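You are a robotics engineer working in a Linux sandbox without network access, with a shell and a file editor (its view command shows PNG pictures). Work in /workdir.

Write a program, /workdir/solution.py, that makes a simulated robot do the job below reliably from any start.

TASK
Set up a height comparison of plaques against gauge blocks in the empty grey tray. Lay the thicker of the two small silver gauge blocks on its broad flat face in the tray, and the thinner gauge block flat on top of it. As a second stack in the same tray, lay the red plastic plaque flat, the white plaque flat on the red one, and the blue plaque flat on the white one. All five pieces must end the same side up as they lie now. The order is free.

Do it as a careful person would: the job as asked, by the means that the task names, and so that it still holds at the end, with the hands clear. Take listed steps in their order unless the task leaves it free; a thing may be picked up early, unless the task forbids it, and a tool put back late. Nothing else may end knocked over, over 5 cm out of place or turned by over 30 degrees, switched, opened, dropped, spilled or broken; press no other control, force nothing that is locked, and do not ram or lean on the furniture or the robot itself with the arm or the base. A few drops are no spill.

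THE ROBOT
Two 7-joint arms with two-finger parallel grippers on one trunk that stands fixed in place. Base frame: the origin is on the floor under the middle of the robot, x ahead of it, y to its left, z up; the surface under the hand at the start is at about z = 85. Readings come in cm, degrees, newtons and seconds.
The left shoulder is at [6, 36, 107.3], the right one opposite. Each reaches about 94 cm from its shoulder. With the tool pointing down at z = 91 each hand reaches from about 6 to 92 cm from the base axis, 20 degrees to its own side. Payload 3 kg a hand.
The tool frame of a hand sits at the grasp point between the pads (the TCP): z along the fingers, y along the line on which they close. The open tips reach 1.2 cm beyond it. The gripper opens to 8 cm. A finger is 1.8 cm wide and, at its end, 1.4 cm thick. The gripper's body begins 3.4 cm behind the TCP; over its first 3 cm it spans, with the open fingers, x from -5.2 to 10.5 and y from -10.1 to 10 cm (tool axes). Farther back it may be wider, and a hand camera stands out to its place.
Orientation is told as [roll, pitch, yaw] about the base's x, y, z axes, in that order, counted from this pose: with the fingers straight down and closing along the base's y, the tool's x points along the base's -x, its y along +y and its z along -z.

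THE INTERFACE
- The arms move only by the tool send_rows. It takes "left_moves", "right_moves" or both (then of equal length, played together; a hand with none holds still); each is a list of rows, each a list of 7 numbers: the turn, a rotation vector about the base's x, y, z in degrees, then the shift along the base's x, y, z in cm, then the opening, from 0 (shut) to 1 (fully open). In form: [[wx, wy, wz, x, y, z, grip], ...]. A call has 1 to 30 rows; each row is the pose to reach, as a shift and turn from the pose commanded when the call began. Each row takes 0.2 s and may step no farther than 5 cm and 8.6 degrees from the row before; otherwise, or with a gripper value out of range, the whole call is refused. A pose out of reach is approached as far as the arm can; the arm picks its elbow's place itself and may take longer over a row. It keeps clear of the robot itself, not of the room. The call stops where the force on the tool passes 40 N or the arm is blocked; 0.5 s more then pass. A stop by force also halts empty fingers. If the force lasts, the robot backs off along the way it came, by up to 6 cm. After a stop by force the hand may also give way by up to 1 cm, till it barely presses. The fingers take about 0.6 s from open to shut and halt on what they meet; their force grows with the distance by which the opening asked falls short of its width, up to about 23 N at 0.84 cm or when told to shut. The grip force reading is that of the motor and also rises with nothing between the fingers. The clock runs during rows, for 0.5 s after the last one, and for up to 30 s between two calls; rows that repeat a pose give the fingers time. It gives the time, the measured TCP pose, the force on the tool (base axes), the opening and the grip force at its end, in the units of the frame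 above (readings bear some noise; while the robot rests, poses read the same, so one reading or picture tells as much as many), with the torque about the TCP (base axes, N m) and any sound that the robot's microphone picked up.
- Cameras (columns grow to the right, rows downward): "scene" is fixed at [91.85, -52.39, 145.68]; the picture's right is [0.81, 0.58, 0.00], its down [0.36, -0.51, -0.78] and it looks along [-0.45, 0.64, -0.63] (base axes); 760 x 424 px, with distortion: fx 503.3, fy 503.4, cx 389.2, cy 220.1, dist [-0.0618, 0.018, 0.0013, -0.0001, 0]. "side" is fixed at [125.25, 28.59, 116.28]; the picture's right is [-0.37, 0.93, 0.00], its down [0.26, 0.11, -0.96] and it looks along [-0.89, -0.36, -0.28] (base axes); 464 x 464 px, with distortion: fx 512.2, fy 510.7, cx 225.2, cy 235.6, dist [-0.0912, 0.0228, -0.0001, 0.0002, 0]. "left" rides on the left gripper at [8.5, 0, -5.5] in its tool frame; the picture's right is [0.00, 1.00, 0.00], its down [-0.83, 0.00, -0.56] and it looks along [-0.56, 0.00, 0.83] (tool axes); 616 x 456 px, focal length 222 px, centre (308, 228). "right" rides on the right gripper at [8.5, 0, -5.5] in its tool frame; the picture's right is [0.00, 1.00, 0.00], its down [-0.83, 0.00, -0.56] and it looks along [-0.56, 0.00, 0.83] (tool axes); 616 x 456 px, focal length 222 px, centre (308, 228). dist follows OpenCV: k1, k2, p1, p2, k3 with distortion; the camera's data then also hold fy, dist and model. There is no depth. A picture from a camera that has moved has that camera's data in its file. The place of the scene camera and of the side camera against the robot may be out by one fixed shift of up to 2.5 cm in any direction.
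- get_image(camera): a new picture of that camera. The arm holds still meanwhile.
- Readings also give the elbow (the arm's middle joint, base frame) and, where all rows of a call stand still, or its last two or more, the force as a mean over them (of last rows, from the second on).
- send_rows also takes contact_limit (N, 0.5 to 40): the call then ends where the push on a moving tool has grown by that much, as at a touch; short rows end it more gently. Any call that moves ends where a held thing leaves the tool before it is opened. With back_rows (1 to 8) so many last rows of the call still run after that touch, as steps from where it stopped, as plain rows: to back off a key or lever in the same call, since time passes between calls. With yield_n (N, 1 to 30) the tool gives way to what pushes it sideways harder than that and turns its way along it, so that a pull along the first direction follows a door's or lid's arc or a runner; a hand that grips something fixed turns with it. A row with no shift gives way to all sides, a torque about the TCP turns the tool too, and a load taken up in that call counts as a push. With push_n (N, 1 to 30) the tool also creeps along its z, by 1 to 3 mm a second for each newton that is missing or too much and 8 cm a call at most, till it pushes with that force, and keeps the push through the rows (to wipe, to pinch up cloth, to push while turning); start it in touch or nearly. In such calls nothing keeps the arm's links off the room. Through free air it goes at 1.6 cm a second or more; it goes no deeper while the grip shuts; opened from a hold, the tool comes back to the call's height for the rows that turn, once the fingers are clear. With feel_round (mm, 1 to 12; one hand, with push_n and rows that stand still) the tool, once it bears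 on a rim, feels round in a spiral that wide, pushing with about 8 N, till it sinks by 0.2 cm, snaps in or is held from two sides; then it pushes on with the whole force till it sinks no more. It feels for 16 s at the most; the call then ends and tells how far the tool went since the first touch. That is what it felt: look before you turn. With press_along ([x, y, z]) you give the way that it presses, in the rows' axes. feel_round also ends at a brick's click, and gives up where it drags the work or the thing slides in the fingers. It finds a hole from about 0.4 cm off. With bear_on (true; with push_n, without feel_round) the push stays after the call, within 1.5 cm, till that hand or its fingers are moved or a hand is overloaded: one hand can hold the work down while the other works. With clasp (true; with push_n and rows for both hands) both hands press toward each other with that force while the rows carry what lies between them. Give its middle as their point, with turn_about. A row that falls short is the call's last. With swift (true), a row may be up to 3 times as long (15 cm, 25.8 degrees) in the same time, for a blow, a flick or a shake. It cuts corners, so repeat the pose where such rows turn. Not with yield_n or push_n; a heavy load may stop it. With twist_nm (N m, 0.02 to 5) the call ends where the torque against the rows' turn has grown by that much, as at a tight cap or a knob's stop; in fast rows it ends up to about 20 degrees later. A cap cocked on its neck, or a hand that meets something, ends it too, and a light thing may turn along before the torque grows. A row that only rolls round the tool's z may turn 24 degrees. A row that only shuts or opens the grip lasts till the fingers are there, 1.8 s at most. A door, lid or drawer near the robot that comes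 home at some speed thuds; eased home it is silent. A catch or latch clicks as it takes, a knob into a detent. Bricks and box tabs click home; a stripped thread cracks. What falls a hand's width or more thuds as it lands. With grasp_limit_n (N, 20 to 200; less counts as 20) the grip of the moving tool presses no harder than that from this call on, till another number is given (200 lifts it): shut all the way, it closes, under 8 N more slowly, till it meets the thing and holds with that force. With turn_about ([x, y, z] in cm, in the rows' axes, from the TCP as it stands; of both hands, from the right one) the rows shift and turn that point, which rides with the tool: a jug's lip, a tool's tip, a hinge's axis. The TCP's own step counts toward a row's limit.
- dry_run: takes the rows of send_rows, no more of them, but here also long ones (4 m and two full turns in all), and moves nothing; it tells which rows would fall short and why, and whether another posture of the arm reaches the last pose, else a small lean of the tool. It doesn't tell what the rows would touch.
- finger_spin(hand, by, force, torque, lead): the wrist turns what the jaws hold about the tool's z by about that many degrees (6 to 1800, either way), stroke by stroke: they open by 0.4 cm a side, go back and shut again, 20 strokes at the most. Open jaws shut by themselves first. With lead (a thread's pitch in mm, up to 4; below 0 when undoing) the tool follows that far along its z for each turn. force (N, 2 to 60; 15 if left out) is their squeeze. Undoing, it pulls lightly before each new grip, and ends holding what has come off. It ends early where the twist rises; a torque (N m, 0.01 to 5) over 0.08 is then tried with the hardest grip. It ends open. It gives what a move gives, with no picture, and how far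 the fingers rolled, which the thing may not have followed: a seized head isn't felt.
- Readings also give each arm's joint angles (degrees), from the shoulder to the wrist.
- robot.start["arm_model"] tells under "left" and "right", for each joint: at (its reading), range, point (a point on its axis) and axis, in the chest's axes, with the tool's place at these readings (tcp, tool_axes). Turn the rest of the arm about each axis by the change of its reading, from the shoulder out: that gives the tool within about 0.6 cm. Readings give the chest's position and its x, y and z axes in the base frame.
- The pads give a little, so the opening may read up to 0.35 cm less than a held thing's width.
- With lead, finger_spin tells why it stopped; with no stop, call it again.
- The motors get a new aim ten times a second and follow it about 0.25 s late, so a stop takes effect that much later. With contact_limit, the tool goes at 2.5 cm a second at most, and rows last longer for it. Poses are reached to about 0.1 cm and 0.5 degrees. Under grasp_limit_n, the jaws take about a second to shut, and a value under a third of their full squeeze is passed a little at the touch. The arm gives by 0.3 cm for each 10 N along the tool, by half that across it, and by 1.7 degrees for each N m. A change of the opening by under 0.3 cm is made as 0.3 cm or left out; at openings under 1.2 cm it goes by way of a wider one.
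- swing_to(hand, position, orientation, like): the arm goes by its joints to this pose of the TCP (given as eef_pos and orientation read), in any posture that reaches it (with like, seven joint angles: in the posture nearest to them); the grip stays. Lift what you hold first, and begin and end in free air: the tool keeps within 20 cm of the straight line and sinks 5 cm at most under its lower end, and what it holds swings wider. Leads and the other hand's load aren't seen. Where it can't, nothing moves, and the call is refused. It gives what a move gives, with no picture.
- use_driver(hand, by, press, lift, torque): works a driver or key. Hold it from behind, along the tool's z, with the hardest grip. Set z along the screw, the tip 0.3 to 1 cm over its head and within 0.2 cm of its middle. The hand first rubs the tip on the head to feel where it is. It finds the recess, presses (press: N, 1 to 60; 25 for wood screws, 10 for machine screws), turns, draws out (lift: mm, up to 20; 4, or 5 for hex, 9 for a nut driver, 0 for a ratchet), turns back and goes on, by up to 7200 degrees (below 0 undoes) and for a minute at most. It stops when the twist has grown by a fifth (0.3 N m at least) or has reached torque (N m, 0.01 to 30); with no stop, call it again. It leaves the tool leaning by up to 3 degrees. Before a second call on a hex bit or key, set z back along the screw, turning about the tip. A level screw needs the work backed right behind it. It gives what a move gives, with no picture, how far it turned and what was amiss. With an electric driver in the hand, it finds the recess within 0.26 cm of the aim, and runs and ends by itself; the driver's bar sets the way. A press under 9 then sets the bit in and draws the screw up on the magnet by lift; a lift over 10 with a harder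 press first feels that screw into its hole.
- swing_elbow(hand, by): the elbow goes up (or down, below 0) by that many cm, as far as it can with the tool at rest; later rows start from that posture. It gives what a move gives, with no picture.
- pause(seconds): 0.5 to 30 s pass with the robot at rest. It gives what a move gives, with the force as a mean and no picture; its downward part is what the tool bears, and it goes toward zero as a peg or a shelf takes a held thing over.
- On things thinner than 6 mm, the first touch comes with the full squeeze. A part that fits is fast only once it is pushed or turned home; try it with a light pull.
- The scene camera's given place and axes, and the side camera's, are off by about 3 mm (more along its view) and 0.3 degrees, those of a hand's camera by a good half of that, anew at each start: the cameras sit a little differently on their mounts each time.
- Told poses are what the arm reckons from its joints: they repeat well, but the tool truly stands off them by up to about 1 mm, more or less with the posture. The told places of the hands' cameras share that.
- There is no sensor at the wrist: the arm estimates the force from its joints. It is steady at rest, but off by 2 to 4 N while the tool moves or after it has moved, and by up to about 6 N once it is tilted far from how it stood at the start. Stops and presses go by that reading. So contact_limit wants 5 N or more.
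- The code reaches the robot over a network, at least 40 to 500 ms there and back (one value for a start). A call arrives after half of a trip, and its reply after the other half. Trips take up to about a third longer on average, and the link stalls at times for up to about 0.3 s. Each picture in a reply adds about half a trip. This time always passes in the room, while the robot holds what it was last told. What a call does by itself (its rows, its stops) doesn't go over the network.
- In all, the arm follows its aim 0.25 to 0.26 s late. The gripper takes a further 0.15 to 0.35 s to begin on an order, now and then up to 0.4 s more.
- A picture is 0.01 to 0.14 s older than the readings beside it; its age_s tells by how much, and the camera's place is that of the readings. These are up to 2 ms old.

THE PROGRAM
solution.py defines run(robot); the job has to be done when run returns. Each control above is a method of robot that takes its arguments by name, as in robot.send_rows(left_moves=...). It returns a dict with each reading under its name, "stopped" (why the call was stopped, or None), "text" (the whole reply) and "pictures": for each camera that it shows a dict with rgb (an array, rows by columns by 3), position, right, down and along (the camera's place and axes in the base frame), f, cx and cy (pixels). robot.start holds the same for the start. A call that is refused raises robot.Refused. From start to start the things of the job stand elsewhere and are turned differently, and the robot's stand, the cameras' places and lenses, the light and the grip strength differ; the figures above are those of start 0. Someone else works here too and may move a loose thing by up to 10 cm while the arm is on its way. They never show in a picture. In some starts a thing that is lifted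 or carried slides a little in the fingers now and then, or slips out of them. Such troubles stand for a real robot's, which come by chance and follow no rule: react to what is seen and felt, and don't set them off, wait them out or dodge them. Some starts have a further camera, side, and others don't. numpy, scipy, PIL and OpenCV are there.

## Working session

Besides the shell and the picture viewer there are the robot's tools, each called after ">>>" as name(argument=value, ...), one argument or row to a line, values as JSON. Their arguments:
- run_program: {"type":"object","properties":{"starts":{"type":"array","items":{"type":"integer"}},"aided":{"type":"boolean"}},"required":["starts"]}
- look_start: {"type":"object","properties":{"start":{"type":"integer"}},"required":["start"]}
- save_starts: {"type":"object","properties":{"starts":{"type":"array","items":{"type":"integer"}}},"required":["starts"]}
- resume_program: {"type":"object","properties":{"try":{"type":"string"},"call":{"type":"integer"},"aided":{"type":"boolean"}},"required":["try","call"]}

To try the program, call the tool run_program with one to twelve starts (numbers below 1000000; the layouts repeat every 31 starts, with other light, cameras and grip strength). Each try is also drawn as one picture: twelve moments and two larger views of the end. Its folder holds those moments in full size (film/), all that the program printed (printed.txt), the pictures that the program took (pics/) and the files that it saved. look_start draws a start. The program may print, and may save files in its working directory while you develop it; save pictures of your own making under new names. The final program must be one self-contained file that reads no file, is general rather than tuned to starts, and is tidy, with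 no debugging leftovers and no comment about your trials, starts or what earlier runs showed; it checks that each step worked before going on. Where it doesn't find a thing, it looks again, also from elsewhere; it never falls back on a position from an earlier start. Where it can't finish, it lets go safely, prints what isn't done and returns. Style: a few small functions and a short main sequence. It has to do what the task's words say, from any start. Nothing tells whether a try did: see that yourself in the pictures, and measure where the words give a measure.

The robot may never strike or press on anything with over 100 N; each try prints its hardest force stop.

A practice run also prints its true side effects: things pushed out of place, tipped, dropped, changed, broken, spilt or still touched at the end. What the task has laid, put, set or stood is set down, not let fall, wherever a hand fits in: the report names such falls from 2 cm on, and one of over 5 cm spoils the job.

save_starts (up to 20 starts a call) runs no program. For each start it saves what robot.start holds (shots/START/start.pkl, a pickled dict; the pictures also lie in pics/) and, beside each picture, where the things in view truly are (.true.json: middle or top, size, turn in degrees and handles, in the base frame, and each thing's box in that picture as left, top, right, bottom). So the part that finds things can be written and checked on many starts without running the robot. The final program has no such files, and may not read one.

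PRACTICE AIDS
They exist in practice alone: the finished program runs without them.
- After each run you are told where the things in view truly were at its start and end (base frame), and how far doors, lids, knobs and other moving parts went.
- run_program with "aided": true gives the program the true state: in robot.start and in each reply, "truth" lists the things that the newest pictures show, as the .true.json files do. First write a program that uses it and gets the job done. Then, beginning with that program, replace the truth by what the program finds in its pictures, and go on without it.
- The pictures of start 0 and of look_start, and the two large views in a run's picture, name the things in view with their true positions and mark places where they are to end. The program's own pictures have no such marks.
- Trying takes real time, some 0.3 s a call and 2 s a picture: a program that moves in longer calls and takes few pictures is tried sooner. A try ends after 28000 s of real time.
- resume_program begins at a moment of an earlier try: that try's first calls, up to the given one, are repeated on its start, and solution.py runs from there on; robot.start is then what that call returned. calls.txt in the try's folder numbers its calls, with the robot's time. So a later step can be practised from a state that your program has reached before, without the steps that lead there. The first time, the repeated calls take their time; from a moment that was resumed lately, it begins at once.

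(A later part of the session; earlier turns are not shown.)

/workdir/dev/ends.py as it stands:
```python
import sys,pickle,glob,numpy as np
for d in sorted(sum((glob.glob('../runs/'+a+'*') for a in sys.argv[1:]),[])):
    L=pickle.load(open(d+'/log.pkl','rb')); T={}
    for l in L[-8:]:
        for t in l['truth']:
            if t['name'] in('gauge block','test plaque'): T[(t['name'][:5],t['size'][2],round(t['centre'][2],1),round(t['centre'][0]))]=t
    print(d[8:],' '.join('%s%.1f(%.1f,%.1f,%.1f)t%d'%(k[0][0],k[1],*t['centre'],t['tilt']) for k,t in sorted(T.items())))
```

>>> run_program(
  starts=[64,67,71,78,82,84,90,92],
  aided=true,
)

```text
start 64: the program ran to its end; ended at 379 s after 193 calls; force stops 0; side effects: none; picture: runs/017_start64/film.png
truly, at the start (base frame, cm): gauge block middle [58.0, 7.4, 85.5], turned 162.0 degrees; tested sample tray top [81.2, 1.0, 85.4], turned -88.0 degrees; gauge block middle [51.6, 3.1, 85.2], turned -15.0 degrees; test plaque middle [60.3, -6.0, 85.2], turned 55.0 degrees; test plaque middle [77.3, 28.0, 85.2], turned -138.0 degrees; test plaque middle [65.3, 19.3, 85.2], turned -30.0 degrees; white door switch plunger middle [78.2, -17.9, 88.7], slid to -0.0 (shut 0.0, open 0.8); grey door switch plunger middle [78.3, -23.6, 88.7], slid to -0.0 (shut 0.0, open 0.8); door switch middle [78.2, -17.9, 86.7], turned -95.0 degrees; door switch middle [78.3, -23.6, 86.7], turned -85.0 degrees; black door switch plunger middle [77.6, -30.2, 88.7], slid to -0.0 (shut 0.0, open 0.8); second white door switch plunger middle [84.9, -18.0, 88.7], slid to -0.0 (shut 0.0, open 0.8); second grey door switch plunger middle [84.6, -23.8, 88.7], slid to -0.0 (shut 0.0, open 0.8); door switch middle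 [77.6, -30.2, 86.7], turned -91.0 degrees; door switch middle [84.9, -18.0, 86.7], turned -88.0 degrees; sample tray middle [81.2, -24.0, 86.1], turned -90.0 degrees
truly, at the end (base frame, cm): gauge block middle [77.5, -5.2, 85.9], turned -88.0 degrees; tested sample tray top [81.2, 1.0, 85.4], turned -88.0 degrees; gauge block middle [77.5, -4.6, 86.6], turned 91.0 degrees; test plaque middle [78.5, 5.3, 85.6], turned -88.0 degrees; test plaque middle [78.8, 5.4, 86.1], turned 90.0 degrees; test plaque middle [78.6, 5.3, 86.6], turned -89.0 degrees; life tester preset dial middle [48.9, -66.2, 108.5], turned to 0.0 degrees (shut 0.0, open 120.0); abrader power switch middle [53.2, 67.6, 91.1], turned to -7.0 degrees (shut -7.0, open 7.0); life tester ram middle [54.1, -72.0, 101.2], slid to -0.0 (shut 0.0, open 6.0); thickness gauge zero button middle [75.1, 48.4, 97.6], slid to -0.0 (shut 0.0, open 0.3); thickness gauge on button middle [75.1, 51.6, 97.6], slid to -0.0 (shut 0.0, open 0.3)
truly, parts that move: white door switch plunger slides from 0 (shut) to 8 (open) mm: -0 at the start, -0 to -0 on the way, -0 at the end; grey door switch plunger slides from 0 (shut) to 8 (open) mm: -0 at the start, -0 to -0 on the way, -0 at the end; black door switch plunger slides from 0 (shut) to 8 (open) mm: -0 at the start, -0 to -0 on the way, -0 at the end; second white door switch plunger slides from 0 (shut) to 8 (open) mm: -0 at the start, -0 to -0 on the way, -0 at the end; second grey door switch plunger slides from 0 (shut) to 8 (open) mm: -0 at the start, -0 to -0 on the way, -0 at the end; life tester preset dial turns from 0 (shut) to 120 (open) degrees: 0 at the start, 0 to 0 on the way, 0 at the end; abrader power switch turns from -7 (shut) to 7 (open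) degrees: -7 at the start, -7 to -7 on the way, -7 at the end; life tester ram slides from 0 (shut) to 60 (open) mm: -0 at the start, -0 to -0 on the way, -0 at the end
Both stacks are in place.

start 67: the program ran to its end; ended at 691 s after 323 calls; force stops 0; side effects: none; picture: runs/017_start67/film.png
truly, at the start (base frame, cm): gauge block middle [65.0, -2.3, 85.5], turned -5.0 degrees; tested sample tray top [82.0, -15.7, 85.4], turned -88.0 degrees; gauge block middle [64.5, -11.2, 85.2], turned 77.0 degrees; test plaque middle [57.2, -22.7, 85.2], turned 45.0 degrees; test plaque middle [79.4, 15.2, 85.2], turned -97.0 degrees; test plaque middle [67.4, 7.2, 85.2], turned 34.0 degrees; thickness gauge spindle middle [82.0, 40.0, 100.7], slid to -0.0 (shut 0.0, open 3.5); thickness gauge on button middle [80.1, 41.6, 97.6], slid to -0.0 (shut 0.0, open 0.3); white door switch plunger middle [79.0, -34.6, 88.7], slid to -0.0 (shut 0.0, open 0.8); door switch middle [79.0, -34.6, 86.7], turned -95.0 degrees; thickness gauge middle [85.0, 40.0, 93.7], turned -90.0 degrees; grey door switch plunger middle [79.1, -40.3, 88.7], slid to -0.0 (shut 0.0, open 0.8); lamp module middle [89.0, 16.3, 86.1], turned -90.0 degrees; sample tray middle [82.0, -15.7, 86.1], turned -88.0 degrees; door switch middle [79.1, -40.3, 86.7], turned -85.0 degrees; second white door switch plunger middle [85.7, -34.7, 88.7], slid to -0.0 (shut 0.0, open 0.8)
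truly, at the end (base frame, cm): gauge block middle [78.7, -22.2, 85.9], turned -88.0 degrees; tested sample tray top [82.1, -15.7, 85.4], turned -88.0 degrees; gauge block middle [78.6, -22.2, 86.6], turned 93.0 degrees; test plaque middle [79.7, -13.5, 85.6], turned 92.0 degrees; test plaque middle [79.6, -13.6, 86.1], turned -87.0 degrees; test plaque middle [79.5, -13.6, 86.6], turned 92.0 degrees; abrader power switch middle [58.2, 57.6, 91.1], turned to -7.0 degrees (shut -7.0, open 7.0); abrader supply reel middle [67.6, 64.5, 103.0], turned to 0.0 degrees (shut 0.0, open 360.0)
truly, parts that move: thickness gauge spindle slides from 0 (shut) to 35 (open) mm: -0 at the start, -0 to -0 on the way, -0 at the end; thickness gauge on button slides from 0 (shut) to 3 (open) mm: -0 at the start, -0 to -0 on the way, -0 at the end; white door switch plunger slides from 0 (shut) to 8 (open) mm: -0 at the start, -0 to -0 on the way, -0 at the end; grey door switch plunger slides from 0 (shut) to 8 (open) mm: -0 at the start, -0 to -0 on the way, -0 at the end; second white door switch plunger slides from 0 (shut) to 8 (open) mm: -0 at the start, -0 to -0 on the way, -0 at the end; abrader power switch turns from -7 (shut) to 7 (open) degrees: -7 at the start, -7 to -7 on the way, -7 at the end; black door switch plunger slides from 0 (shut) to 8 (open) mm: -0 at the start, -0 to -0 on the way, -0 at the end; abrader supply reel turns from 0 (shut) to 360 (open) degrees: 0 at the start, 0 to 0 on the way, 0 at the end
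Both stacks are in place.

start 71: the program ran to its end; ended at 871 s after 382 calls; force stops 0; side effects: none; picture: runs/017_start71/film.png
truly, at the start (base frame, cm): gauge block middle [55.5, -2.3, 85.5], turned 58.0 degrees; tested sample tray top [75.9, -11.5, 85.4], turned -89.0 degrees; gauge block middle [48.9, -6.8, 85.2], turned -128.0 degrees; test plaque middle [59.1, -20.3, 85.2], turned 178.0 degrees; test plaque middle [76.2, 8.7, 85.2], turned -141.0 degrees; test plaque middle [64.7, 20.3, 85.2], turned 31.0 degrees; thickness gauge spindle middle [77.0, 45.0, 100.7], slid to -0.0 (shut 0.0, open 3.5); thickness gauge on button middle [75.1, 46.6, 97.6], slid to -0.0 (shut 0.0, open 0.3); thickness gauge middle [80.0, 45.0, 93.7], turned -90.0 degrees; lamp module middle [84.0, 22.0, 86.1], turned -90.0 degrees; white door switch plunger middle [74.0, -28.9, 88.7], slid to -0.0 (shut 0.0, open 0.8); door switch middle [74.0, -28.9, 86.7], turned -95.0 degrees; grey door switch plunger middle [74.1, -34.6, 88.7], slid to -0.0 (shut 0.0, open 0.8); door switch middle [74.1, -34.6, 86.7], turned -85.0 degrees; black door switch plunger middle [73.4, -41.2, 88.7], slid to -0.0 (shut 0.0, open 0.8); second white door switch plunger middle [80.7, -29.0, 88.7], slid to -0.0 (shut 0.0, open 0.8)
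truly, at the end (base frame, cm): gauge block middle [72.6, -14.7, 85.9], turned 0.0 degrees; tested sample tray top [76.0, -11.5, 85.4], turned -89.0 degrees; gauge block middle [72.7, -14.5, 86.6], turned -180.0 degrees; test plaque middle [73.5, -7.0, 85.6], turned -90.0 degrees; test plaque middle [73.4, -7.4, 86.1], turned 91.0 degrees; test plaque middle [73.5, -7.4, 86.6], turned -90.0 degrees; life tester preset dial middle [48.9, -71.2, 108.5], turned to 0.0 degrees (shut 0.0, open 120.0); thickness gauge on button middle [75.1, 46.6, 97.6], slid to -0.0 (shut 0.0, open 0.3); thickness gauge spindle middle [77.0, 45.0, 100.7], slid to -0.0 (shut 0.0, open 3.5); black door switch plunger middle [73.4, -41.2, 88.7], slid to -0.0 (shut 0.0, open 0.8); grey door switch plunger middle [74.1, -34.6, 88.7], slid to -0.0 (shut 0.0, open 0.8); white door switch plunger middle [74.0, -28.9, 88.7], slid to -0.0 (shut 0.0, open 0.8)
truly, parts that move: thickness gauge spindle slides from 0 (shut) to 35 (open) mm: -0 at the start, -0 to -0 on the way, -0 at the end; thickness gauge on button slides from 0 (shut) to 3 (open) mm: -0 at the start, -0 to -0 on the way, -0 at the end; white door switch plunger slides from 0 (shut) to 8 (open) mm: -0 at the start, -0 to -0 on the way, -0 at the end; grey door switch plunger slides from 0 (shut) to 8 (open) mm: -0 at the start, -0 to -0 on the way, -0 at the end; black door switch plunger slides from 0 (shut) to 8 (open) mm: -0 at the start, -0 to -0 on the way, -0 at the end; second white door switch plunger slides from 0 (shut) to 8 (open) mm: -0 at the start, -0 to -0 on the way, -0 at the end; second grey door switch plunger slides from 0 (shut) to 8 (open) mm: -0 at the start, -0 to -0 on the way, -0 at the end; life tester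 preset dial turns from 0 (shut) to 120 (open) degrees: 0 at the start, 0 to 0 on the way, 0 at the end
Both stacks are in place.

start 78: the program ran to its end; ended at 726 s after 379 calls; force stops 0; side effects: none; picture: runs/017_start78/film.png
truly, at the start (base frame, cm): gauge block middle [57.9, -0.9, 85.5], turned 68.0 degrees; tested sample tray top [78.8, -15.2, 85.4], turned -85.0 degrees; gauge block middle [59.2, -15.1, 85.2], turned -129.0 degrees; test plaque middle [60.1, -25.5, 85.2], turned 179.0 degrees; test plaque middle [80.8, 14.9, 85.2], turned 50.0 degrees; test plaque middle [67.9, 13.5, 85.2], turned -100.0 degrees; white door switch plunger middle [79.0, -34.8, 88.7], slid to -0.0 (shut 0.0, open 0.8); door switch middle [79.0, -34.8, 86.7], turned -95.0 degrees; grey door switch plunger middle [79.1, -40.5, 88.7], slid to -0.0 (shut 0.0, open 0.8); door switch middle [79.1, -40.5, 86.7], turned -85.0 degrees; sample tray middle [78.8, -15.2, 86.1], turned -85.0 degrees; second white door switch plunger middle [85.7, -34.9, 88.7], slid to -0.0 (shut 0.0, open 0.8); black door switch plunger middle [78.4, -47.1, 88.7], slid to -0.0 (shut 0.0, open 0.8); door switch middle [85.7, -34.9, 86.7], turned -88.0 degrees; door switch middle [78.4, -47.1, 86.7], turned -91.0 degrees; sample tray middle [82.0, -40.9, 86.1], turned -90.0 degrees
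truly, at the end (base frame, cm): gauge block middle [75.4, -18.7, 85.9], turned 95.0 degrees; tested sample tray top [78.8, -15.2, 85.4], turned -85.0 degrees; gauge block middle [75.2, -18.6, 86.6], turned 97.0 degrees; test plaque middle [75.9, -10.9, 85.6], turned 94.0 degrees; test plaque middle [75.9, -10.8, 86.1], turned -86.0 degrees; test plaque middle [75.7, -10.9, 86.6], turned 94.0 degrees; abrader power switch middle [58.2, 57.6, 91.1], turned to -7.0 degrees (shut -7.0, open 7.0); abrader rubs dial middle [56.5, 62.3, 90.9], turned to -0.0 degrees (shut 0.0, open 70.0); abrader reset button middle [56.3, 66.5, 90.1], slid to -0.0 (shut 0.0, open 0.3); abrader supply reel middle [67.6, 64.5, 103.0], turned to 0.0 degrees (shut 0.0, open 360.0)
truly, parts that move: white door switch plunger slides from 0 (shut) to 8 (open) mm: -0 at the start, -0 to -0 on the way, -0 at the end; grey door switch plunger slides from 0 (shut) to 8 (open) mm: -0 at the start, -0 to -0 on the way, -0 at the end; second white door switch plunger slides from 0 (shut) to 8 (open) mm: -0 at the start, -0 to -0 on the way, -0 at the end; black door switch plunger slides from 0 (shut) to 8 (open) mm: -0 at the start, -0 to -0 on the way, -0 at the end; abrader power switch turns from -7 (shut) to 7 (open) degrees: -7 at the start, -7 to -7 on the way, -7 at the end; abrader rubs dial turns from 0 (shut) to 70 (open) degrees: -0 at the start, -0 to -0 on the way, -0 at the end; abrader reset button slides from 0 (shut) to 3 (open) mm: -0 at the start, -0 to -0 on the way, -0 at the end; abrader supply reel turns from 0 (shut) to 360 (open) degrees: 0 at the start, 0 to 0 on the way, 0 at the end
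Both stacks are in place.

start 82: the program ran to its end; ended at 428 s after 193 calls; force stops 0; side effects: none; picture: runs/017_start82/film.png
truly, at the start (base frame, cm): gauge block middle [68.9, 8.7, 85.5], turned 98.0 degrees; tested sample tray top [83.4, -1.3, 85.4], turned 101.0 degrees; gauge block middle [56.3, 0.3, 85.2], turned 103.0 degrees; test plaque middle [54.6, -19.9, 85.2], turned -28.0 degrees; test plaque middle [83.2, 16.4, 85.2], turned 99.0 degrees; test plaque middle [76.1, 16.2, 85.2], turned -85.0 degrees; thickness gauge zero button middle [80.1, 48.4, 97.6], slid to -0.0 (shut 0.0, open 0.3); white door switch plunger middle [79.0, -20.9, 88.7], slid to -0.0 (shut 0.0, open 0.8); thickness gauge spindle middle [82.0, 50.0, 100.7], slid to -0.0 (shut 0.0, open 3.5); grey door switch plunger middle [79.1, -26.6, 88.7], slid to -0.0 (shut 0.0, open 0.8); door switch middle [79.0, -20.9, 86.7], turned -95.0 degrees; thickness gauge on button middle [80.1, 51.6, 97.6], slid to -0.0 (shut 0.0, open 0.3); door switch middle [79.1, -26.6, 86.7], turned -85.0 degrees; black door switch plunger middle [78.4, -33.2, 88.7], slid to -0.0 (shut 0.0, open 0.8); lamp module middle [89.0, 30.0, 86.1], turned -90.0 degrees; door switch middle [78.4, -33.2, 86.7], turned -91.0 degrees
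truly, at the end (base frame, cm): gauge block middle [81.5, -8.6, 85.9], turned 10.0 degrees; tested sample tray top [83.4, -1.3, 85.4], turned 101.0 degrees; gauge block middle [81.3, -8.6, 86.6], turned 9.0 degrees; test plaque middle [81.0, 3.7, 85.6], turned 11.0 degrees; test plaque middle [81.0, 3.4, 86.1], turned -167.0 degrees; test plaque middle [80.7, 3.6, 86.6], turned 12.0 degrees; life tester preset dial middle [53.9, -66.2, 108.5], turned to 0.0 degrees (shut 0.0, open 120.0); abrader power switch middle [58.2, 67.6, 91.1], turned to -7.0 degrees (shut -7.0, open 7.0); life tester ram middle [59.1, -72.0, 101.2], slid to -0.0 (shut 0.0, open 6.0)
truly, parts that move: thickness gauge zero button slides from 0 (shut) to 3 (open) mm: -0 at the start, -0 to -0 on the way, -0 at the end; white door switch plunger slides from 0 (shut) to 8 (open) mm: -0 at the start, -0 to -0 on the way, -0 at the end; thickness gauge spindle slides from 0 (shut) to 35 (open) mm: -0 at the start, -0 to -0 on the way, -0 at the end; grey door switch plunger slides from 0 (shut) to 8 (open) mm: -0 at the start, -0 to -0 on the way, -0 at the end; thickness gauge on button slides from 0 (shut) to 3 (open) mm: -0 at the start, -0 to -0 on the way, -0 at the end; black door switch plunger slides from 0 (shut) to 8 (open) mm: -0 at the start, -0 to -0 on the way, -0 at the end; second white door switch plunger slides from 0 (shut) to 8 (open) mm: -0 at the start, -0 to -0 on the way, -0 at the end; second grey door switch plunger slides from 0 (shut) to 8 (open) mm: -0 at the start, -0 to -0 on the way, -0 at the end
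Both stacks are in place.

start 84: the program ran to its end; ended at 513 s after 252 calls; force stops 0; side effects: none; picture: runs/017_start84/film.png
truly, at the start (base frame, cm): gauge block middle [60.7, 3.6, 85.5], turned -146.0 degrees; tested sample tray top [81.4, -12.5, 85.4], turned 91.0 degrees; gauge block middle [57.4, -10.2, 85.2], turned 32.0 degrees; test plaque middle [65.2, -27.2, 85.2], turned 84.0 degrees; test plaque middle [80.8, 10.9, 85.2], turned 143.0 degrees; test plaque middle [70.6, 12.2, 85.2], turned 137.0 degrees; white door switch plunger middle [79.0, -32.8, 88.7], slid to -0.0 (shut 0.0, open 0.8); grey door switch plunger middle [79.1, -38.5, 88.7], slid to -0.0 (shut 0.0, open 0.8); door switch middle [79.0, -32.8, 86.7], turned -95.0 degrees; door switch middle [79.1, -38.5, 86.7], turned -85.0 degrees; black door switch plunger middle [78.4, -45.1, 88.7], slid to -0.0 (shut 0.0, open 0.8); door switch middle [78.4, -45.1, 86.7], turned -91.0 degrees; sample tray middle [82.0, -38.9, 86.1], turned -90.0 degrees; second white door switch plunger middle [85.7, -32.9, 88.7], slid to -0.0 (shut 0.0, open 0.8); second grey door switch plunger middle [85.4, -38.7, 88.7], slid to -0.0 (shut 0.0, open 0.8); door switch middle [85.7, -32.9, 86.7], turned -88.0 degrees
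truly, at the end (base frame, cm): gauge block middle [78.2, -5.8, 85.9], turned -179.0 degrees; tested sample tray top [81.4, -12.5, 85.4], turned 91.0 degrees; gauge block middle [77.8, -5.9, 86.6], turned 1.0 degrees; test plaque middle [79.1, -12.5, 85.6], turned 91.0 degrees; test plaque middle [79.2, -12.7, 86.1], turned 92.0 degrees; test plaque middle [79.1, -12.6, 86.6], turned 92.0 degrees; abrader power switch middle [58.2, 62.6, 91.1], turned to -7.0 degrees (shut -7.0, open 7.0); abrader rubs dial middle [56.5, 67.3, 90.9], turned to -0.0 degrees (shut 0.0, open 70.0)
truly, parts that move: white door switch plunger slides from 0 (shut) to 8 (open) mm: -0 at the start, -0 to -0 on the way, -0 at the end; grey door switch plunger slides from 0 (shut) to 8 (open) mm: -0 at the start, -0 to -0 on the way, -0 at the end; black door switch plunger slides from 0 (shut) to 8 (open) mm: -0 at the start, -0 to -0 on the way, -0 at the end; second white door switch plunger slides from 0 (shut) to 8 (open) mm: -0 at the start, -0 to -0 on the way, -0 at the end; second grey door switch plunger slides from 0 (shut) to 8 (open) mm: -0 at the start, -0 to -0 on the way, -0 at the end; abrader power switch turns from -7 (shut) to 7 (open) degrees: -7 at the start, -7 to -7 on the way, -7 at the end; abrader rubs dial turns from 0 (shut) to 70 (open) degrees: -0 at the start, -0 to -0 on the way, -0 at the end; thickness gauge spindle slides from 0 (shut) to 35 (open) mm: -0 at the start, -0 to -0 on the way, -0 at the end
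Both stacks are in place.

start 90: the program ran to its end; ended at 386 s after 193 calls; force stops 0; side effects: none; picture: runs/017_start90/film.png
truly, at the start (base frame, cm): gauge block middle [60.4, -2.6, 85.5], turned -24.0 degrees; tested sample tray top [77.0, -15.3, 85.4], turned -88.0 degrees; gauge block middle [62.2, -12.1, 85.2], turned 107.0 degrees; test plaque middle [56.3, -26.4, 85.2], turned -162.0 degrees; test plaque middle [77.6, 5.6, 85.2], turned 106.0 degrees; test plaque middle [64.7, 10.1, 85.2], turned 93.0 degrees; white door switch plunger middle [74.0, -34.2, 88.7], slid to -0.0 (shut 0.0, open 0.8); door switch middle [74.0, -34.2, 86.7], turned -95.0 degrees; grey door switch plunger middle [74.1, -39.9, 88.7], slid to -0.0 (shut 0.0, open 0.8); door switch middle [74.1, -39.9, 86.7], turned -85.0 degrees; second white door switch plunger middle [80.7, -34.3, 88.7], slid to -0.0 (shut 0.0, open 0.8); black door switch plunger middle [73.4, -46.5, 88.7], slid to -0.0 (shut 0.0, open 0.8); door switch middle [80.7, -34.3, 86.7], turned -88.0 degrees; sample tray middle [77.0, -15.3, 86.1], turned -88.0 degrees; sample tray middle [77.0, -40.3, 86.1], turned -90.0 degrees; second grey door switch plunger middle [80.4, -40.1, 88.7], slid to -0.0 (shut 0.0, open 0.8)
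truly, at the end (base frame, cm): gauge block middle [73.5, -18.7, 85.9], turned -87.0 degrees; tested sample tray top [77.0, -15.3, 85.4], turned -88.0 degrees; gauge block middle [73.5, -18.7, 86.6], turned 93.0 degrees; test plaque middle [74.5, -11.1, 85.6], turned -88.0 degrees; test plaque middle [74.7, -11.2, 86.1], turned 93.0 degrees; test plaque middle [74.8, -11.2, 86.6], turned 93.0 degrees; life tester preset dial middle [48.9, -71.2, 108.5], turned to 0.0 degrees (shut 0.0, open 120.0); thickness gauge spindle middle [77.0, 45.0, 100.7], slid to -0.0 (shut 0.0, open 3.5); white door switch plunger middle [74.0, -34.2, 88.7], slid to -0.0 (shut 0.0, open 0.8); grey door switch plunger middle [74.1, -39.9, 88.7], slid to -0.0 (shut 0.0, open 0.8)
truly, parts that move: white door switch plunger slides from 0 (shut) to 8 (open) mm: -0 at the start, -0 to -0 on the way, -0 at the end; grey door switch plunger slides from 0 (shut) to 8 (open) mm: -0 at the start, -0 to -0 on the way, -0 at the end; second white door switch plunger slides from 0 (shut) to 8 (open) mm: -0 at the start, -0 to -0 on the way, -0 at the end; black door switch plunger slides from 0 (shut) to 8 (open) mm: -0 at the start, -0 to -0 on the way, -0 at the end; second grey door switch plunger slides from 0 (shut) to 8 (open) mm: -0 at the start, -0 to -0 on the way, -0 at the end; life tester preset dial turns from 0 (shut) to 120 (open) degrees: 0 at the start, 0 to 0 on the way, 0 at the end; thickness gauge zero button slides from 0 (shut) to 3 (open) mm: -0 at the start, -0 to -0 on the way, -0 at the end; thickness gauge on button slides from 0 (shut) to 3 (open) mm: -0 at the start, -0 to -0 on the way, -0 at the end
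Both stacks are in place.

start 92: the program ran to its end; ended at 731 s after 341 calls; force stops 0; side effects: none; picture: runs/017_start92/film.png
truly, at the start (base frame, cm): gauge block middle [64.3, -11.1, 85.5], turned 167.0 degrees; tested sample tray top [82.0, -17.7, 85.4], turned -88.0 degrees; gauge block middle [59.0, -20.2, 85.2], turned -120.0 degrees; test plaque middle [62.3, -27.5, 85.2], turned -147.0 degrees; test plaque middle [78.6, 4.7, 85.2], turned 64.0 degrees; test plaque middle [68.6, 6.7, 85.2], turned -92.0 degrees; white door switch plunger middle [79.0, -36.6, 88.7], slid to -0.0 (shut 0.0, open 0.8); grey door switch plunger middle [79.1, -42.3, 88.7], slid to -0.0 (shut 0.0, open 0.8); door switch middle [79.0, -36.6, 86.7], turned -95.0 degrees; door switch middle [79.1, -42.3, 86.7], turned -85.0 degrees; black door switch plunger middle [78.4, -48.9, 88.7], slid to -0.0 (shut 0.0, open 0.8); door switch middle [78.4, -48.9, 86.7], turned -91.0 degrees; thickness gauge spindle middle [82.0, 40.0, 100.7], slid to -0.0 (shut 0.0, open 3.5); second white door switch plunger middle [85.7, -36.7, 88.7], slid to -0.0 (shut 0.0, open 0.8); sample tray middle [82.0, -42.7, 86.1], turned -90.0 degrees; thickness gauge on button middle [80.1, 41.6, 97.6], slid to -0.0 (shut 0.0, open 0.3)
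truly, at the end (base frame, cm): gauge block middle [78.5, -21.0, 85.9], turned 92.0 degrees; tested sample tray top [82.0, -17.7, 85.4], turned -88.0 degrees; gauge block middle [78.7, -21.0, 86.6], turned -86.0 degrees; test plaque middle [79.5, -13.4, 85.6], turned -88.0 degrees; test plaque middle [79.8, -13.5, 86.1], turned 93.0 degrees; test plaque middle [80.0, -13.6, 86.6], turned -86.0 degrees; abrader power switch middle [58.2, 57.6, 91.1], turned to -7.0 degrees (shut -7.0, open 7.0); abrader rubs dial middle [56.5, 62.3, 90.9], turned to -0.0 degrees (shut 0.0, open 70.0); abrader reset button middle [56.3, 66.5, 90.1], slid to -0.0 (shut 0.0, open 0.3); abrader supply reel middle [67.6, 64.5, 103.0], turned to 0.0 degrees (shut 0.0, open 360.0)
truly, parts that move: white door switch plunger slides from 0 (shut) to 8 (open) mm: -0 at the start, -0 to -0 on the way, -0 at the end; grey door switch plunger slides from 0 (shut) to 8 (open) mm: -0 at the start, -0 to -0 on the way, -0 at the end; black door switch plunger slides from 0 (shut) to 8 (open) mm: -0 at the start, -0 to -0 on the way, -0 at the end; thickness gauge spindle slides from 0 (shut) to 35 (open) mm: -0 at the start, -0 to -0 on the way, -0 at the end; second white door switch plunger slides from 0 (shut) to 8 (open) mm: -0 at the start, -0 to -0 on the way, -0 at the end; thickness gauge on button slides from 0 (shut) to 3 (open) mm: -0 at the start, -0 to -0 on the way, -0 at the end; second grey door switch plunger slides from 0 (shut) to 8 (open) mm: -0 at the start, -0 to -0 on the way, -0 at the end; abrader power switch turns from -7 (shut) to 7 (open) degrees: -7 at the start, -7 to -7 on the way, -7 at the end
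Both stacks are in place.
```

```bash
cd /workdir/dev; ./brief.sh ../runs/017_start*; python3 ends.py 017
```

```text
== ../runs/017_start64
31.9 red f0 left t0 a1.1 l0 : near s0.72/0.30 low -0.03 w4.37 low 0.00
104.6 white f0 left t0 a1.1 l0 : near s0.74/0.13 low -0.02 w4.37 low 0.00
176.9 blue f0 left t180 a1.1 l0 : near s0.73/0.03 low -0.04 w4.37 low -0.04
243.6 thick f0 right t180 a0.0 l0 : near s0.74/0.42 low -0.11 w1.91 low -0.10
312.3 thin f0 right t180 a0.0 l0 : near s0.71/0.34 low -0.11 w1.86 low -0.13
      ! tray [80.2, 0.8, 87.2, 91.6, 0.0, 0.0] s0.66  [e0.98 a0 z0.0 t]
== ../runs/017_start67
37.0 red f0 right t0 a0.0 l0 : near s0.72/0.05 low -0.02 w4.37 low -0.06
111.6 white f0 left t0 a0.0 l0 RELAY: near s0.75/0.23 low 0.03 w4.37 low 0.05
186.5 white f0 right t0 a0.0 l0 : near s0.56/0.08 low -0.02 w4.37 SLIP w0.0 LAY-FAILED
      ! white [60.0, -0.7, 86.2, 20.3, -6.6, -4.2] s0.93  [e0.04 a-0 z86.6 t8]
254.0 white f1 right t0 a0.0 l0 RELAY: near s0.69/0.01 low -0.41 w4.4 low 0.22
328.9 white f0 right t0 a0.0 l0 : near s0.57/0.10 low -0.03 w4.37 low -0.01
402.2 blue f0 right t0 a0.0 l0 : near s0.74/0.08 low -0.05 w4.37 low -0.04
475.7 thick f0 right t180 a0.0 l0 : near s0.70/0.16 low -0.01 w1.9 SLIP w0.0 LAY-FAILED
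538.5 thick f1 right t180 a-0.5 l0 : near s0.53/0.52 low -0.03 w1.9 low -0.03
613.0 thin f0 right t0 a0.0 l0 : near s0.73/0.19 low -0.03 w1.88 low 0.00
== ../runs/017_start71
42.1 red f0 right t180 a0.0 l0 : near s0.67/0.05 low -0.04 w4.4 low -0.03
124.3 white f0 left t0 a2.0 l0 : near s0.75/0.15 low -0.05 w4.4 low -0.04
207.8 blue f0 right t0 a2.0 l0 : near s0.71/0.33 low -0.04 w4.4 SLIP w0.0 LAY-FAILED
283.2 blue f1 left t0 a1.1 l0 : near s0.73/0.23 low -0.03 w4.4 low -0.04
363.2 thick f0 right t0 a0.0 l0 : near s0.74/0.12 low -0.04 w1.95 SLIP w0.0 LAY-FAILED
434.6 thick f1 right t0 a0.5 l0 : near s0.47/0.33 low -0.02 w1.95 SLIP w0.0 LAY-FAILED
503.9 thick f2 right t0 a0.0 l0 : near s0.49/0.38 low -0.04 w1.93 low -0.04
      ! thin [49.0, -6.6, 85.5, 52.6, -2.5, 7.4] s0.63  [e0.20 a-1 z85.5 t0]
585.7 thin f0 right t0 a0.0 l0 : near s0.72/0.18 low -0.05 w1.9 SLIP w0.0 LAY-FAILED
      ! thin [66.1, -13.9, 85.3, 1.4, 7.8, 4.8] s0.55  [e0.28 a-0 z85.5 t0]
658.8 thin f1 right t0 a0.5 l0 : near s0.47/0.11 low -0.04 w1.9 SLIP w0.0 LAY-FAILED
725.2 thin f2 right t180 a0.5 l0 : near s0.47/0.12 low -0.01 w1.9 SLIP w0.0 LAY-FAILED
793.7 thin f3 right t180 a0.5 l0 : near s0.47/0.10 low -0.05 w1.9 low -0.04
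== ../runs/017_start78
31.2 red f0 right t180 a0.0 l0 : near s0.67/0.17 low 0.02 w4.37 low 0.25
101.2 white f0 left t0 a0.0 l0 RELAY: near s0.74/0.21 low -0.01 w4.37 low -0.02
170.7 white f0 right t0 a0.0 l0 : near s0.66/0.19 low -0.02 w4.37 SLIP w0.0 LAY-FAILED
231.3 white f1 right t180 a0.0 l0 : PICK-FAILED
283.8 white f2 right t180 a2.0 l0 : near s0.57/0.17 low -0.03 w4.38 low 0.05
      ! tray [78.8, -15.2, 87.2, 94.5, 0.0, 0.0] s0.43  [e0.03 a1 z0.0 t]
351.4 blue f0 right t0 a1.1 l0 : near s0.67/0.01 low -0.02 w4.37 low 0.01
      ! tray [78.8, -15.3, 87.2, 94.3, 0.0, 0.0] s0.41  [e0.10 a1 z0.0 t]
423.2 thick f0 right t0 a0.0 l0 : near s0.72/0.06 low -0.02 w1.9 SLIP w0.0 LAY-FAILED
481.4 thick f1 right t0 a0.0 l0 : near s0.73/0.09 low -0.03 w1.9 SLIP w0.0 LAY-FAILED
538.0 thick f2 right t0 a1.0 l0 : near s0.69/0.07 low 0.00 w1.92 low -0.02
603.2 thin f0 right t0 a0.0 l0 : near s0.72/0.16 low -0.01 w1.88 SLIP w0.0 LAY-FAILED
660.3 thin f1 right t0 a-1.0 l0 : near s0.71/0.07 low 0.02 w1.88 low 0.01
== ../runs/017_start82
38.8 red f0 left t180 a2.0 l0 : near s0.72/0.36 low 0.00 w4.4 low 0.02
117.6 white f0 left t180 a1.1 l7 : near s0.74/0.40 low -0.01 w4.38 low -0.00
197.3 blue f0 left t180 a2.0 l0 : near s0.74/0.27 low -0.04 w4.38 low -0.03
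272.8 thick f0 right t0 a1.0 l0 : near s0.65/0.17 low -0.01 w1.94 low -0.03
348.2 thin f0 right t0 a1.0 l0 : near s0.74/0.22 low 0.02 w1.89 low -0.01
== ../runs/017_start84
34.8 red f0 right t0 a0.0 l0 : near s0.69/0.11 low -0.02 w4.38 low -0.04
104.8 white f0 left t180 a1.1 l0 RELAY: near s0.75/0.07 low -0.04 w4.38 low -0.02
177.6 white f0 right t0 a0.0 l0 : near s0.75/0.14 low -0.04 w4.38 low -0.05
253.5 blue f0 right t270 a1.3 l0 : near s0.74/0.22 low -0.05 w6.89 low -0.04
322.7 thick f0 right t0 a0.0 l0 : PICK-FAILED
373.4 thick f1 right t0 a0.5 l0 : near s0.72/0.05 low -0.05 w1.93 low -0.05
442.4 thin f0 right t0 a0.5 l0 : near s0.73/0.22 low -0.04 w1.88 low -0.05
== ../runs/017_start90
33.6 red f0 right t0 a0.0 l0 : near s0.50/0.04 low -0.04 w4.39 low -0.02
102.5 white f0 right t270 a1.3 l7 : near s0.55/0.17 low -0.06 w6.89 low -0.00
173.0 blue f0 right t0 a0.0 l0 : near s0.72/0.10 low -0.04 w4.39 low -0.04
243.5 thick f0 right t180 a0.0 l0 : near s0.73/0.17 low -0.02 w1.92 low -0.04
312.3 thin f0 right t0 a0.0 l0 : near s0.73/0.26 low 0.00 w1.89 low -0.02
== ../runs/017_start92
36.6 red f0 right t0 a0.0 l0 : near s0.65/0.13 low 0.00 w4.4 low 0.01
111.5 white f0 right t0 a2.0 l7 : near s0.75/0.22 low 0.01 w4.4 low -0.01
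189.7 blue f0 right t0 a0.0 l0 : PICK-FAILED
246.1 blue f1 right t0 a2.0 l0 : near s0.63/0.16 low 0.03 w4.43 SLIP w0.0 LAY-FAILED
316.6 blue f2 right t0 a2.0 l0 : near s0.65/0.18 low -0.01 w4.43 SLIP w0.0 LAY-FAILED
381.1 blue f3 right t0 a1.1 l7 : near s0.56/0.16 low -0.02 w4.4 SLIP w0.0 LAY-FAILED
449.7 blue f4 right t0 a2.0 l0 : near s0.67/0.28 low -0.02 w4.4 low -0.01
521.3 thick f0 right t180 a0.0 l0 : near s0.59/0.32 low 0.00 w1.92 SLIP w0.0 LAY-FAILED
584.2 thick f1 right t180 a0.5 l0 : near s0.50/0.28 low -0.01 w1.92 low -0.02
657.3 thin f0 right t0 a0.0 l0 : near s0.72/0.33 low -0.01 w1.89 low -0.01
017_start64 g0.5(77.5,-4.6,86.6)t0 g1.0(77.5,-5.2,85.9)t0 t0.5(78.5,5.3,85.6)t0 t0.5(78.8,5.4,86.1)t0 t0.5(78.6,5.3,86.6)t0
017_start67 g0.5(78.6,-22.2,86.6)t0 g1.0(78.7,-22.2,85.9)t0 t0.5(79.7,-13.5,85.6)t0 t0.5(79.6,-13.6,86.1)t0 t0.5(79.5,-13.6,86.6)t0
017_start71 g0.5(72.7,-14.5,86.6)t0 g1.0(72.6,-14.7,85.9)t0 t0.5(73.5,-7.0,85.6)t0 t0.5(73.4,-7.4,86.1)t0 t0.5(73.5,-7.4,86.6)t0
017_start78 g0.5(75.2,-18.6,86.6)t0 g1.0(75.4,-18.7,85.9)t0 t0.5(75.9,-10.9,85.6)t0 t0.5(75.9,-10.8,86.1)t0 t0.5(75.7,-10.9,86.6)t0
017_start82 g0.5(81.3,-8.6,86.6)t0 g1.0(81.5,-8.6,85.9)t0 t0.5(81.0,3.7,85.6)t0 t0.5(81.0,3.4,86.1)t0 t0.5(80.7,3.6,86.6)t0
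017_start84 g0.5(77.8,-5.9,86.6)t0 g1.0(78.2,-5.8,85.9)t0 t0.5(79.1,-12.5,85.6)t0 t0.5(79.2,-12.7,86.1)t0 t0.5(79.1,-12.6,86.6)t0
017_start90 g0.5(73.5,-18.7,86.6)t0 g1.0(73.5,-18.7,85.9)t0 t0.5(74.5,-11.1,85.6)t0 t0.5(74.7,-11.2,86.1)t0 t0.5(74.8,-11.2,86.6)t0
017_start92 g0.5(78.7,-21.0,86.6)t0 g1.0(78.5,-21.0,85.9)t0 t0.5(79.5,-13.4,85.6)t0 t0.5(79.8,-13.5,86.1)t0 t0.5(80.0,-13.6,86.6)t0
```

```bash
cd /workdir; grep -h -B4 -A1 "left the tool" runs/017_start{67,71,78,92}/log.txt | cut -c1-230 | grep -v "^--" | grep -E "STOP|shut" | head -70; ls runs/017_start71; sed -n 1,5p runs/017_start71/calls.txt | cut -c1-300
```

```text
 215.1   shut 4.37 [-1.5 -1.3  2.4]
 218.3   STOP right [62.43, -2.21, 90.71] [-1.0, -1.9, 0.7] stopped in row 4 (right hand): the held thing left the tool; the commanded pose is now the measured one
 219.3   shut 0.0 [-1.1 -1.4  1. ]
 498.2   shut 1.9 [-0.4  0.   2. ]
 501.3   STOP right [69.65, -16.02, 89.14] [-0.7, 0.5, 0.4] stopped in row 7 (right hand): the held thing left the tool; the commanded pose is now the measured one
 502.4   shut 0.0 [0.1 0.4 0.5]
 236.0   shut 4.4 [-1.1  0.4 -1.7]
 237.6   STOP right [62.91, 19.26, 90.37] [1.7, -2.8, -1.9] stopped in row 4 (right hand): the held thing left the tool; the commanded pose is now the measured one
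 238.7   shut 0.0 [ 1.7 -2.6 -1.6]
 386.9   shut 1.95 [ 2.7 -1.3 -1.4]
 390.9   STOP right [65.42, -14.51, 89.17] [0.7, -0.4, -1.3] stopped in row 8 (right hand): the held thing left the tool; the commanded pose is now the measured one
 392.1   shut 0.0 [ 0.3 -0.6 -1.4]
 459.2   shut 1.95 [ 1.8 -1.6  0.8]
 460.7   STOP right [63.72, -12.9, 89.11] [0.6, -2.1, -3.6] stopped in row 2 (right hand): the held thing left the tool; the commanded pose is now the measured one
 461.9   shut 0.0 [ 0.7 -2.  -3.8]
 609.1   shut 1.9 [ 0.7 -0.8 -0.8]
 615.6   STOP right [70.51, -14.46, 89.21] [0.7, -0.7, -3.0] stopped in row 3 (right hand): the held thing left the tool; the commanded pose is now the measured one
 616.8   shut 0.0 [ 0.9 -1.1 -2.9]
 681.0   shut 1.9 [ 2.3  1.4 -0.3]
 683.4   STOP right [65.53, -14.05, 89.15] [0.0, -0.7, -0.7] stopped in row 1 (right hand): the held thing left the tool; the commanded pose is now the measured one
 684.5   shut 0.0 [ 0.1 -0.8 -0.6]
 749.0   shut 1.9 [-0.3  1.2 -4.1]
 750.7   STOP right [65.65, -13.4, 89.1] [2.7, -0.2, -4.4] stopped in row 2 (right hand): the held thing left the tool; the commanded pose is now the measured one
 751.9   shut 0.0 [ 2.8 -0.1 -4.4]
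 197.4   shut 4.37 [-1.1 -0.3  1.1]
 199.0   STOP right [50.02, 3.93, 90.77] [-1.1, -1.6, -0.4] stopped in row 4 (right hand): the held thing left the tool; the commanded pose is now the measured one
 199.8   shut 0.0 [-0.7 -1.6 -0.5]
 444.5   shut 1.9 [-1.1  0.3  1.9]
 446.7   STOP right [61.52, -7.17, 89.16] [-2.9, 1.0, 0.5] stopped in row 4 (right hand): the held thing left the tool; the commanded pose is now the measured one
 447.6   shut 0.0 [-1.7  1.2 -0.2]
 503.1   shut 1.9 [-1.1  0.8  0.8]
 504.7   STOP right [59.55, -3.65, 89.18] [0.1, 0.8, 1.0] stopped in row 1 (right hand): the held thing left the tool; the commanded pose is now the measured one
 505.6   shut 0.0 [0.  0.8 1. ]
 623.5   shut 1.88 [-0.5 -2.1  1.9]
 626.5   STOP right [68.01, -18.95, 89.17] [-0.6, 0.7, 0.9] stopped in row 7 (right hand): the held thing left the tool; the commanded pose is now the measured one
 627.3   shut 0.0 [-0.7  0.3  0.9]
 272.9   shut 4.43 [ 1.1 -1.   0.7]
 274.5   STOP right [68.21, 14.01, 90.75] [0.8, -1.1, -0.5] stopped in row 3 (right hand): the held thing left the tool; the commanded pose is now the measured one
 275.6   shut 0.0 [ 0.8 -1.  -0.5]
 343.5   shut 4.43 [-0.1 -1.4  2. ]
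 345.0   STOP right [68.42, 14.17, 90.7] [0.5, -0.4, -0.8] stopped in row 4 (right hand): the held thing left the tool; the commanded pose is now the measured one
 346.0   shut 0.0 [-0.2  0.3 -0.6]
 406.9   shut 4.4 [ 0.4 -0.5  0.7]
 410.4   STOP right [75.14, -1.82, 90.81] [-0.4, -0.2, 0.0] stopped in row 8 (right hand): the held thing left the tool; the commanded pose is now the measured one
 411.4   shut 0.0 [-1.1 -0.1 -0.5]
 544.5   shut 1.92 [-0.2 -0.2  0.6]
 545.8   STOP right [64.41, -11.18, 89.11] [0.8, -1.3, -0.4] stopped in row 2 (right hand): the held thing left the tool; the commanded pose is now the measured one
 546.8   shut 0.0 [ 1.1 -0.9 -0.6]
calls.txt
film
film.png
log.pkl
log.txt
pics
printed.txt
solution.py
1 2.2 s send_rows
2 3.5 s swing_elbow
3 5.5 s send_rows
4 6.9 s swing_elbow
5 9.7 s send_rows
```

```bash
cd /workdir; for d in runs/0{09,10,11,12,13,14,17}_start*; do [ -f $d/log.txt ] && echo -n "$(basename $d):$(grep -c 'left the tool' $d/log.txt)/$(grep -c ' PLAN ' $d/log.txt) "; done; echo; ls runs | tr '\n' ' '
```

```text
009_start26:1/10 009_start28:0/6 012_start14:0/6 012_start19:0/7 012_start2:0/8 012_start20:0/30 012_start29:0/8 012_start7:2/13 013_start20:0/11 014_start34:4/30 014_start40:0/5 014_start43:0/5 014_start48:0/12 014_start54:0/5 014_start56:1/7 017_start64:0/5 017_start67:2/9 017_start71:6/11 017_start78:4/11 017_start82:0/5 017_start84:0/7 017_start90:0/5 017_start92:4/10 
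003_start0 004_start0 004_start20 005_start0 005_start20 005_start21 005_start5 006_start1 006_start13 006_start19 006_start2 006_start27 006_start30 006_start6 006_start8 007_start10 007_start11 007_start12 007_start14 007_start15 007_start16 007_start3 007_start4 007_start7 007_start9 008_start17 008_start18 008_start22 008_start23 008_start24 008_start25 009_start26 009_start28 010_start26 011_start26 012_start14 012_start19 012_start2 012_start20 012_start29 012_start7 013_start20 014_start34 014_start40 014_start43 014_start48 014_start54 014_start56 015_start13 015_start14 015_start18 015_start23 015_start25 015_start26 015_start29 015_start7 016_start0 016_start1 016_start13 016_start18 016_start23 016_start27 016_start4 016_start8 017_start64 017_start67 017_start71 017_start78 017_start82 017_start84 017_start90 017_start92 
```

```bash
cd /workdir; tail -32 runs/017_start64/log.txt | cut -c1-170; cd dev; python3 ends.py 012 013 014
```

```text
 243.6     thick [ 57.84   7.31  86.13 162.85   0.     0.  ] s0.86  [e0.18 a-1 z86.0 t0]
 243.6     blue [78.43  5.37 86.83 90.43  0.    0.  ] s0.59 IN [e0.19 a1 z86.9 t0]
 243.6     white [78.25  5.26 86.55 91.73 -2.26  2.78] covered IN [e0.26 a0 z85.9 t0]
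 243.6     red [78.35  5.32 85.88 90.6   0.    0.  ] covered IN [e0.15 a1 z85.9 t0]
 243.6 PLAN thick 0 ('right', Grip(turn=180, ahead=0.0, lean=0), array([ 77.56,  -5.52,  86.4 , 271.74,   0.  ,   0.  ]), '')
 260.9   near s0.74 shift 0.42 [e0.44 a0 z86.0 t0]
 265.1   lower -0.11 (1.2,) [ 0.5 -0.8  1. ] [-0.02  0.06] stopped in row 16 (right hand): the forc
 266.3   shut 1.91 [ 0.5 -1.1  1. ]
 266.3   pick True
 277.4   lower -0.10 () [ 1.1 -1.1  0. ] [0.02 0.02] stopped in row 13 (right hand): the forc
 280.1   lay True [ 77.58  -5.5   86.4  271.74   0.     0.  ]
 312.3 SURVEY 5 8 missing 
 312.3     tray [81.11  0.84 87.2  92.03  0.    0.  ] s0.67  [e0.18 a-0 z0.0 t]
 312.3     thin [ 51.45   3.04  85.6  164.46   0.     0.  ] s0.86  [e0.16 a1 z85.5 t0]
 312.3     thick [ 77.51  -4.91  86.29 271.34   0.     0.  ] s0.46 IN [e0.29 a1 z86.4 t0]
 312.3     blue [78.43  5.37 86.82 90.28 -0.01 -0.17] s0.61 IN [e0.19 a1 z86.9 t0]
 312.3     white [78.25  5.26 86.55 91.73 -2.26  2.78] covered IN [e0.26 a0 z85.9 t0]
 312.3     red [78.35  5.32 85.88 90.6   0.    0.  ] covered IN [e0.15 a1 z85.9 t0]
 312.3 PLAN thin 0 ('right', Grip(turn=180, ahead=0.0, lean=0), array([ 77.51,  -4.91,  86.9 , 271.34,   0.  ,   0.  ]), '')
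 328.0   near s0.71 shift 0.34 [e0.33 a-0 z85.5 t0]
 332.1   lower -0.11 (1.2,) [2.2 0.3 2.1] [ 0.01 -0.02] stopped in row 16 (right hand): the forc
 333.4   shut 1.86 [2.5 0.1 1.8]
 333.4   pick True
 344.7   lower -0.13 () [ 0.9 -0.1  1.9] [0.02 0.09] stopped in row 10 (right hand): the forc
 347.4   lay True [ 77.53  -4.82  86.9  271.34   0.     0.  ]
 378.3 SURVEY 6 8 missing 
 378.3     tray [80.24  0.78 87.2  91.59  0.    0.  ] s0.66  [e0.98 a0 z0.0 t]
 378.3     thin [ 77.56  -4.33  86.7  270.22   0.     0.  ] s0.48 IN [e0.28 a1 z86.9 t0]
 378.3     thick [ 77.51  -4.91  86.29 271.34   0.     0.  ] covered IN [e0.29 a1 z86.4 t0]
 378.3     blue [78.34  5.27 86.99 91.16 -2.87  1.27] s0.63 IN [e0.26 a-0 z86.9 t0]
 378.3     white [78.25  5.26 86.55 91.73 -2.26  2.78] covered IN [e0.26 a0 z85.9 t0]
 378.3     red [78.35  5.32 85.88 90.6   0.    0.  ] covered IN [e0.15 a1 z85.9 t0]
012_start14 g0.5(65.4,-14.2,86.6)t0 g1.0(65.5,-14.1,85.9)t0 t0.5(64.9,-5.4,85.6)t0 t0.5(64.8,-5.4,86.1)t0 t0.5(64.7,-5.4,86.6)t0
012_start19 g0.5(76.1,-12.6,86.6)t0 g1.0(75.9,-12.7,85.9)t0 t0.5(73.1,-4.7,85.6)t0 t0.5(73.0,-4.6,86.1)t0 t0.5(73.2,-4.6,86.6)t0
012_start2 g0.5(77.7,-5.6,86.6)t0 g1.0(77.6,-5.5,85.9)t0 t0.5(77.5,3.0,85.6)t0 t0.5(77.2,3.2,86.1)t0 t0.5(77.2,3.2,86.6)t0
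012_start20 g0.5(56.3,0.3,85.2)t0 g1.0(68.9,8.7,85.5)t0 t0.5(76.1,16.2,85.2)t0 t0.5(81.6,3.2,85.6)t0 t0.5(79.2,4.5,86.1)t0
012_start29 g0.5(73.6,9.8,86.6)t0 g1.0(73.5,9.7,85.9)t0 t0.5(73.3,1.2,85.6)t0 t0.5(73.3,1.2,86.1)t0 t0.5(73.5,1.1,86.6)t0
012_start7 g0.5(68.0,-8.7,86.6)t0 g1.0(67.9,-8.8,85.9)t0 t0.5(70.8,-0.5,85.6)t0 t0.5(71.0,-0.5,86.1)t0 t0.5(71.1,-0.4,86.6)t0
013_start20 g0.5(81.5,-9.4,86.6)t0 g1.0(81.1,-9.4,85.9)t0 t0.5(80.5,2.8,85.6)t0 t0.5(80.5,2.8,86.1)t0 t0.5(80.3,2.8,86.6)t0
014_start34 g0.5(56.3,-1.6,85.2)t0 g1.0(76.1,-2.3,86.4)t180 t0.5(53.9,8.0,85.2)t0 t0.5(64.5,-4.0,85.2)t0 t0.5(77.6,-4.6,85.6)t0
014_start40 g0.5(71.7,-14.3,86.6)t0 g1.0(72.3,-14.6,85.9)t0 t0.5(73.4,-6.8,85.6)t0 t0.5(73.3,-6.5,86.1)t0 t0.5(73.4,-6.2,86.6)t0
014_start43 g0.5(76.0,6.0,86.6)t0 g1.0(76.1,5.9,85.9)t0 t0.5(70.1,2.8,85.6)t0 t0.5(70.1,2.9,86.1)t0 t0.5(70.1,2.9,86.6)t0
014_start48 g0.5(79.4,-12.5,86.6)t0 g1.0(79.5,-12.5,85.9)t0 t0.5(70.6,-13.2,85.6)t0 t0.5(70.8,-13.1,86.1)t0 t0.5(70.9,-13.3,86.6)t0
014_start54 g0.5(50.0,-2.1,85.2)t0 g1.0(59.0,-1.2,86.0)t90 t0.5(69.7,3.1,85.6)t0 t0.5(69.7,3.0,86.1)t0 t0.5(69.7,2.8,86.6)t0
014_start56 g0.5(77.8,-8.0,86.6)t0 g1.0(77.6,-7.9,85.9)t0 t0.5(70.0,-3.8,85.6)t0 t0.5(70.2,-3.8,86.1)t0 t0.5(70.3,-3.7,86.6)t0
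```

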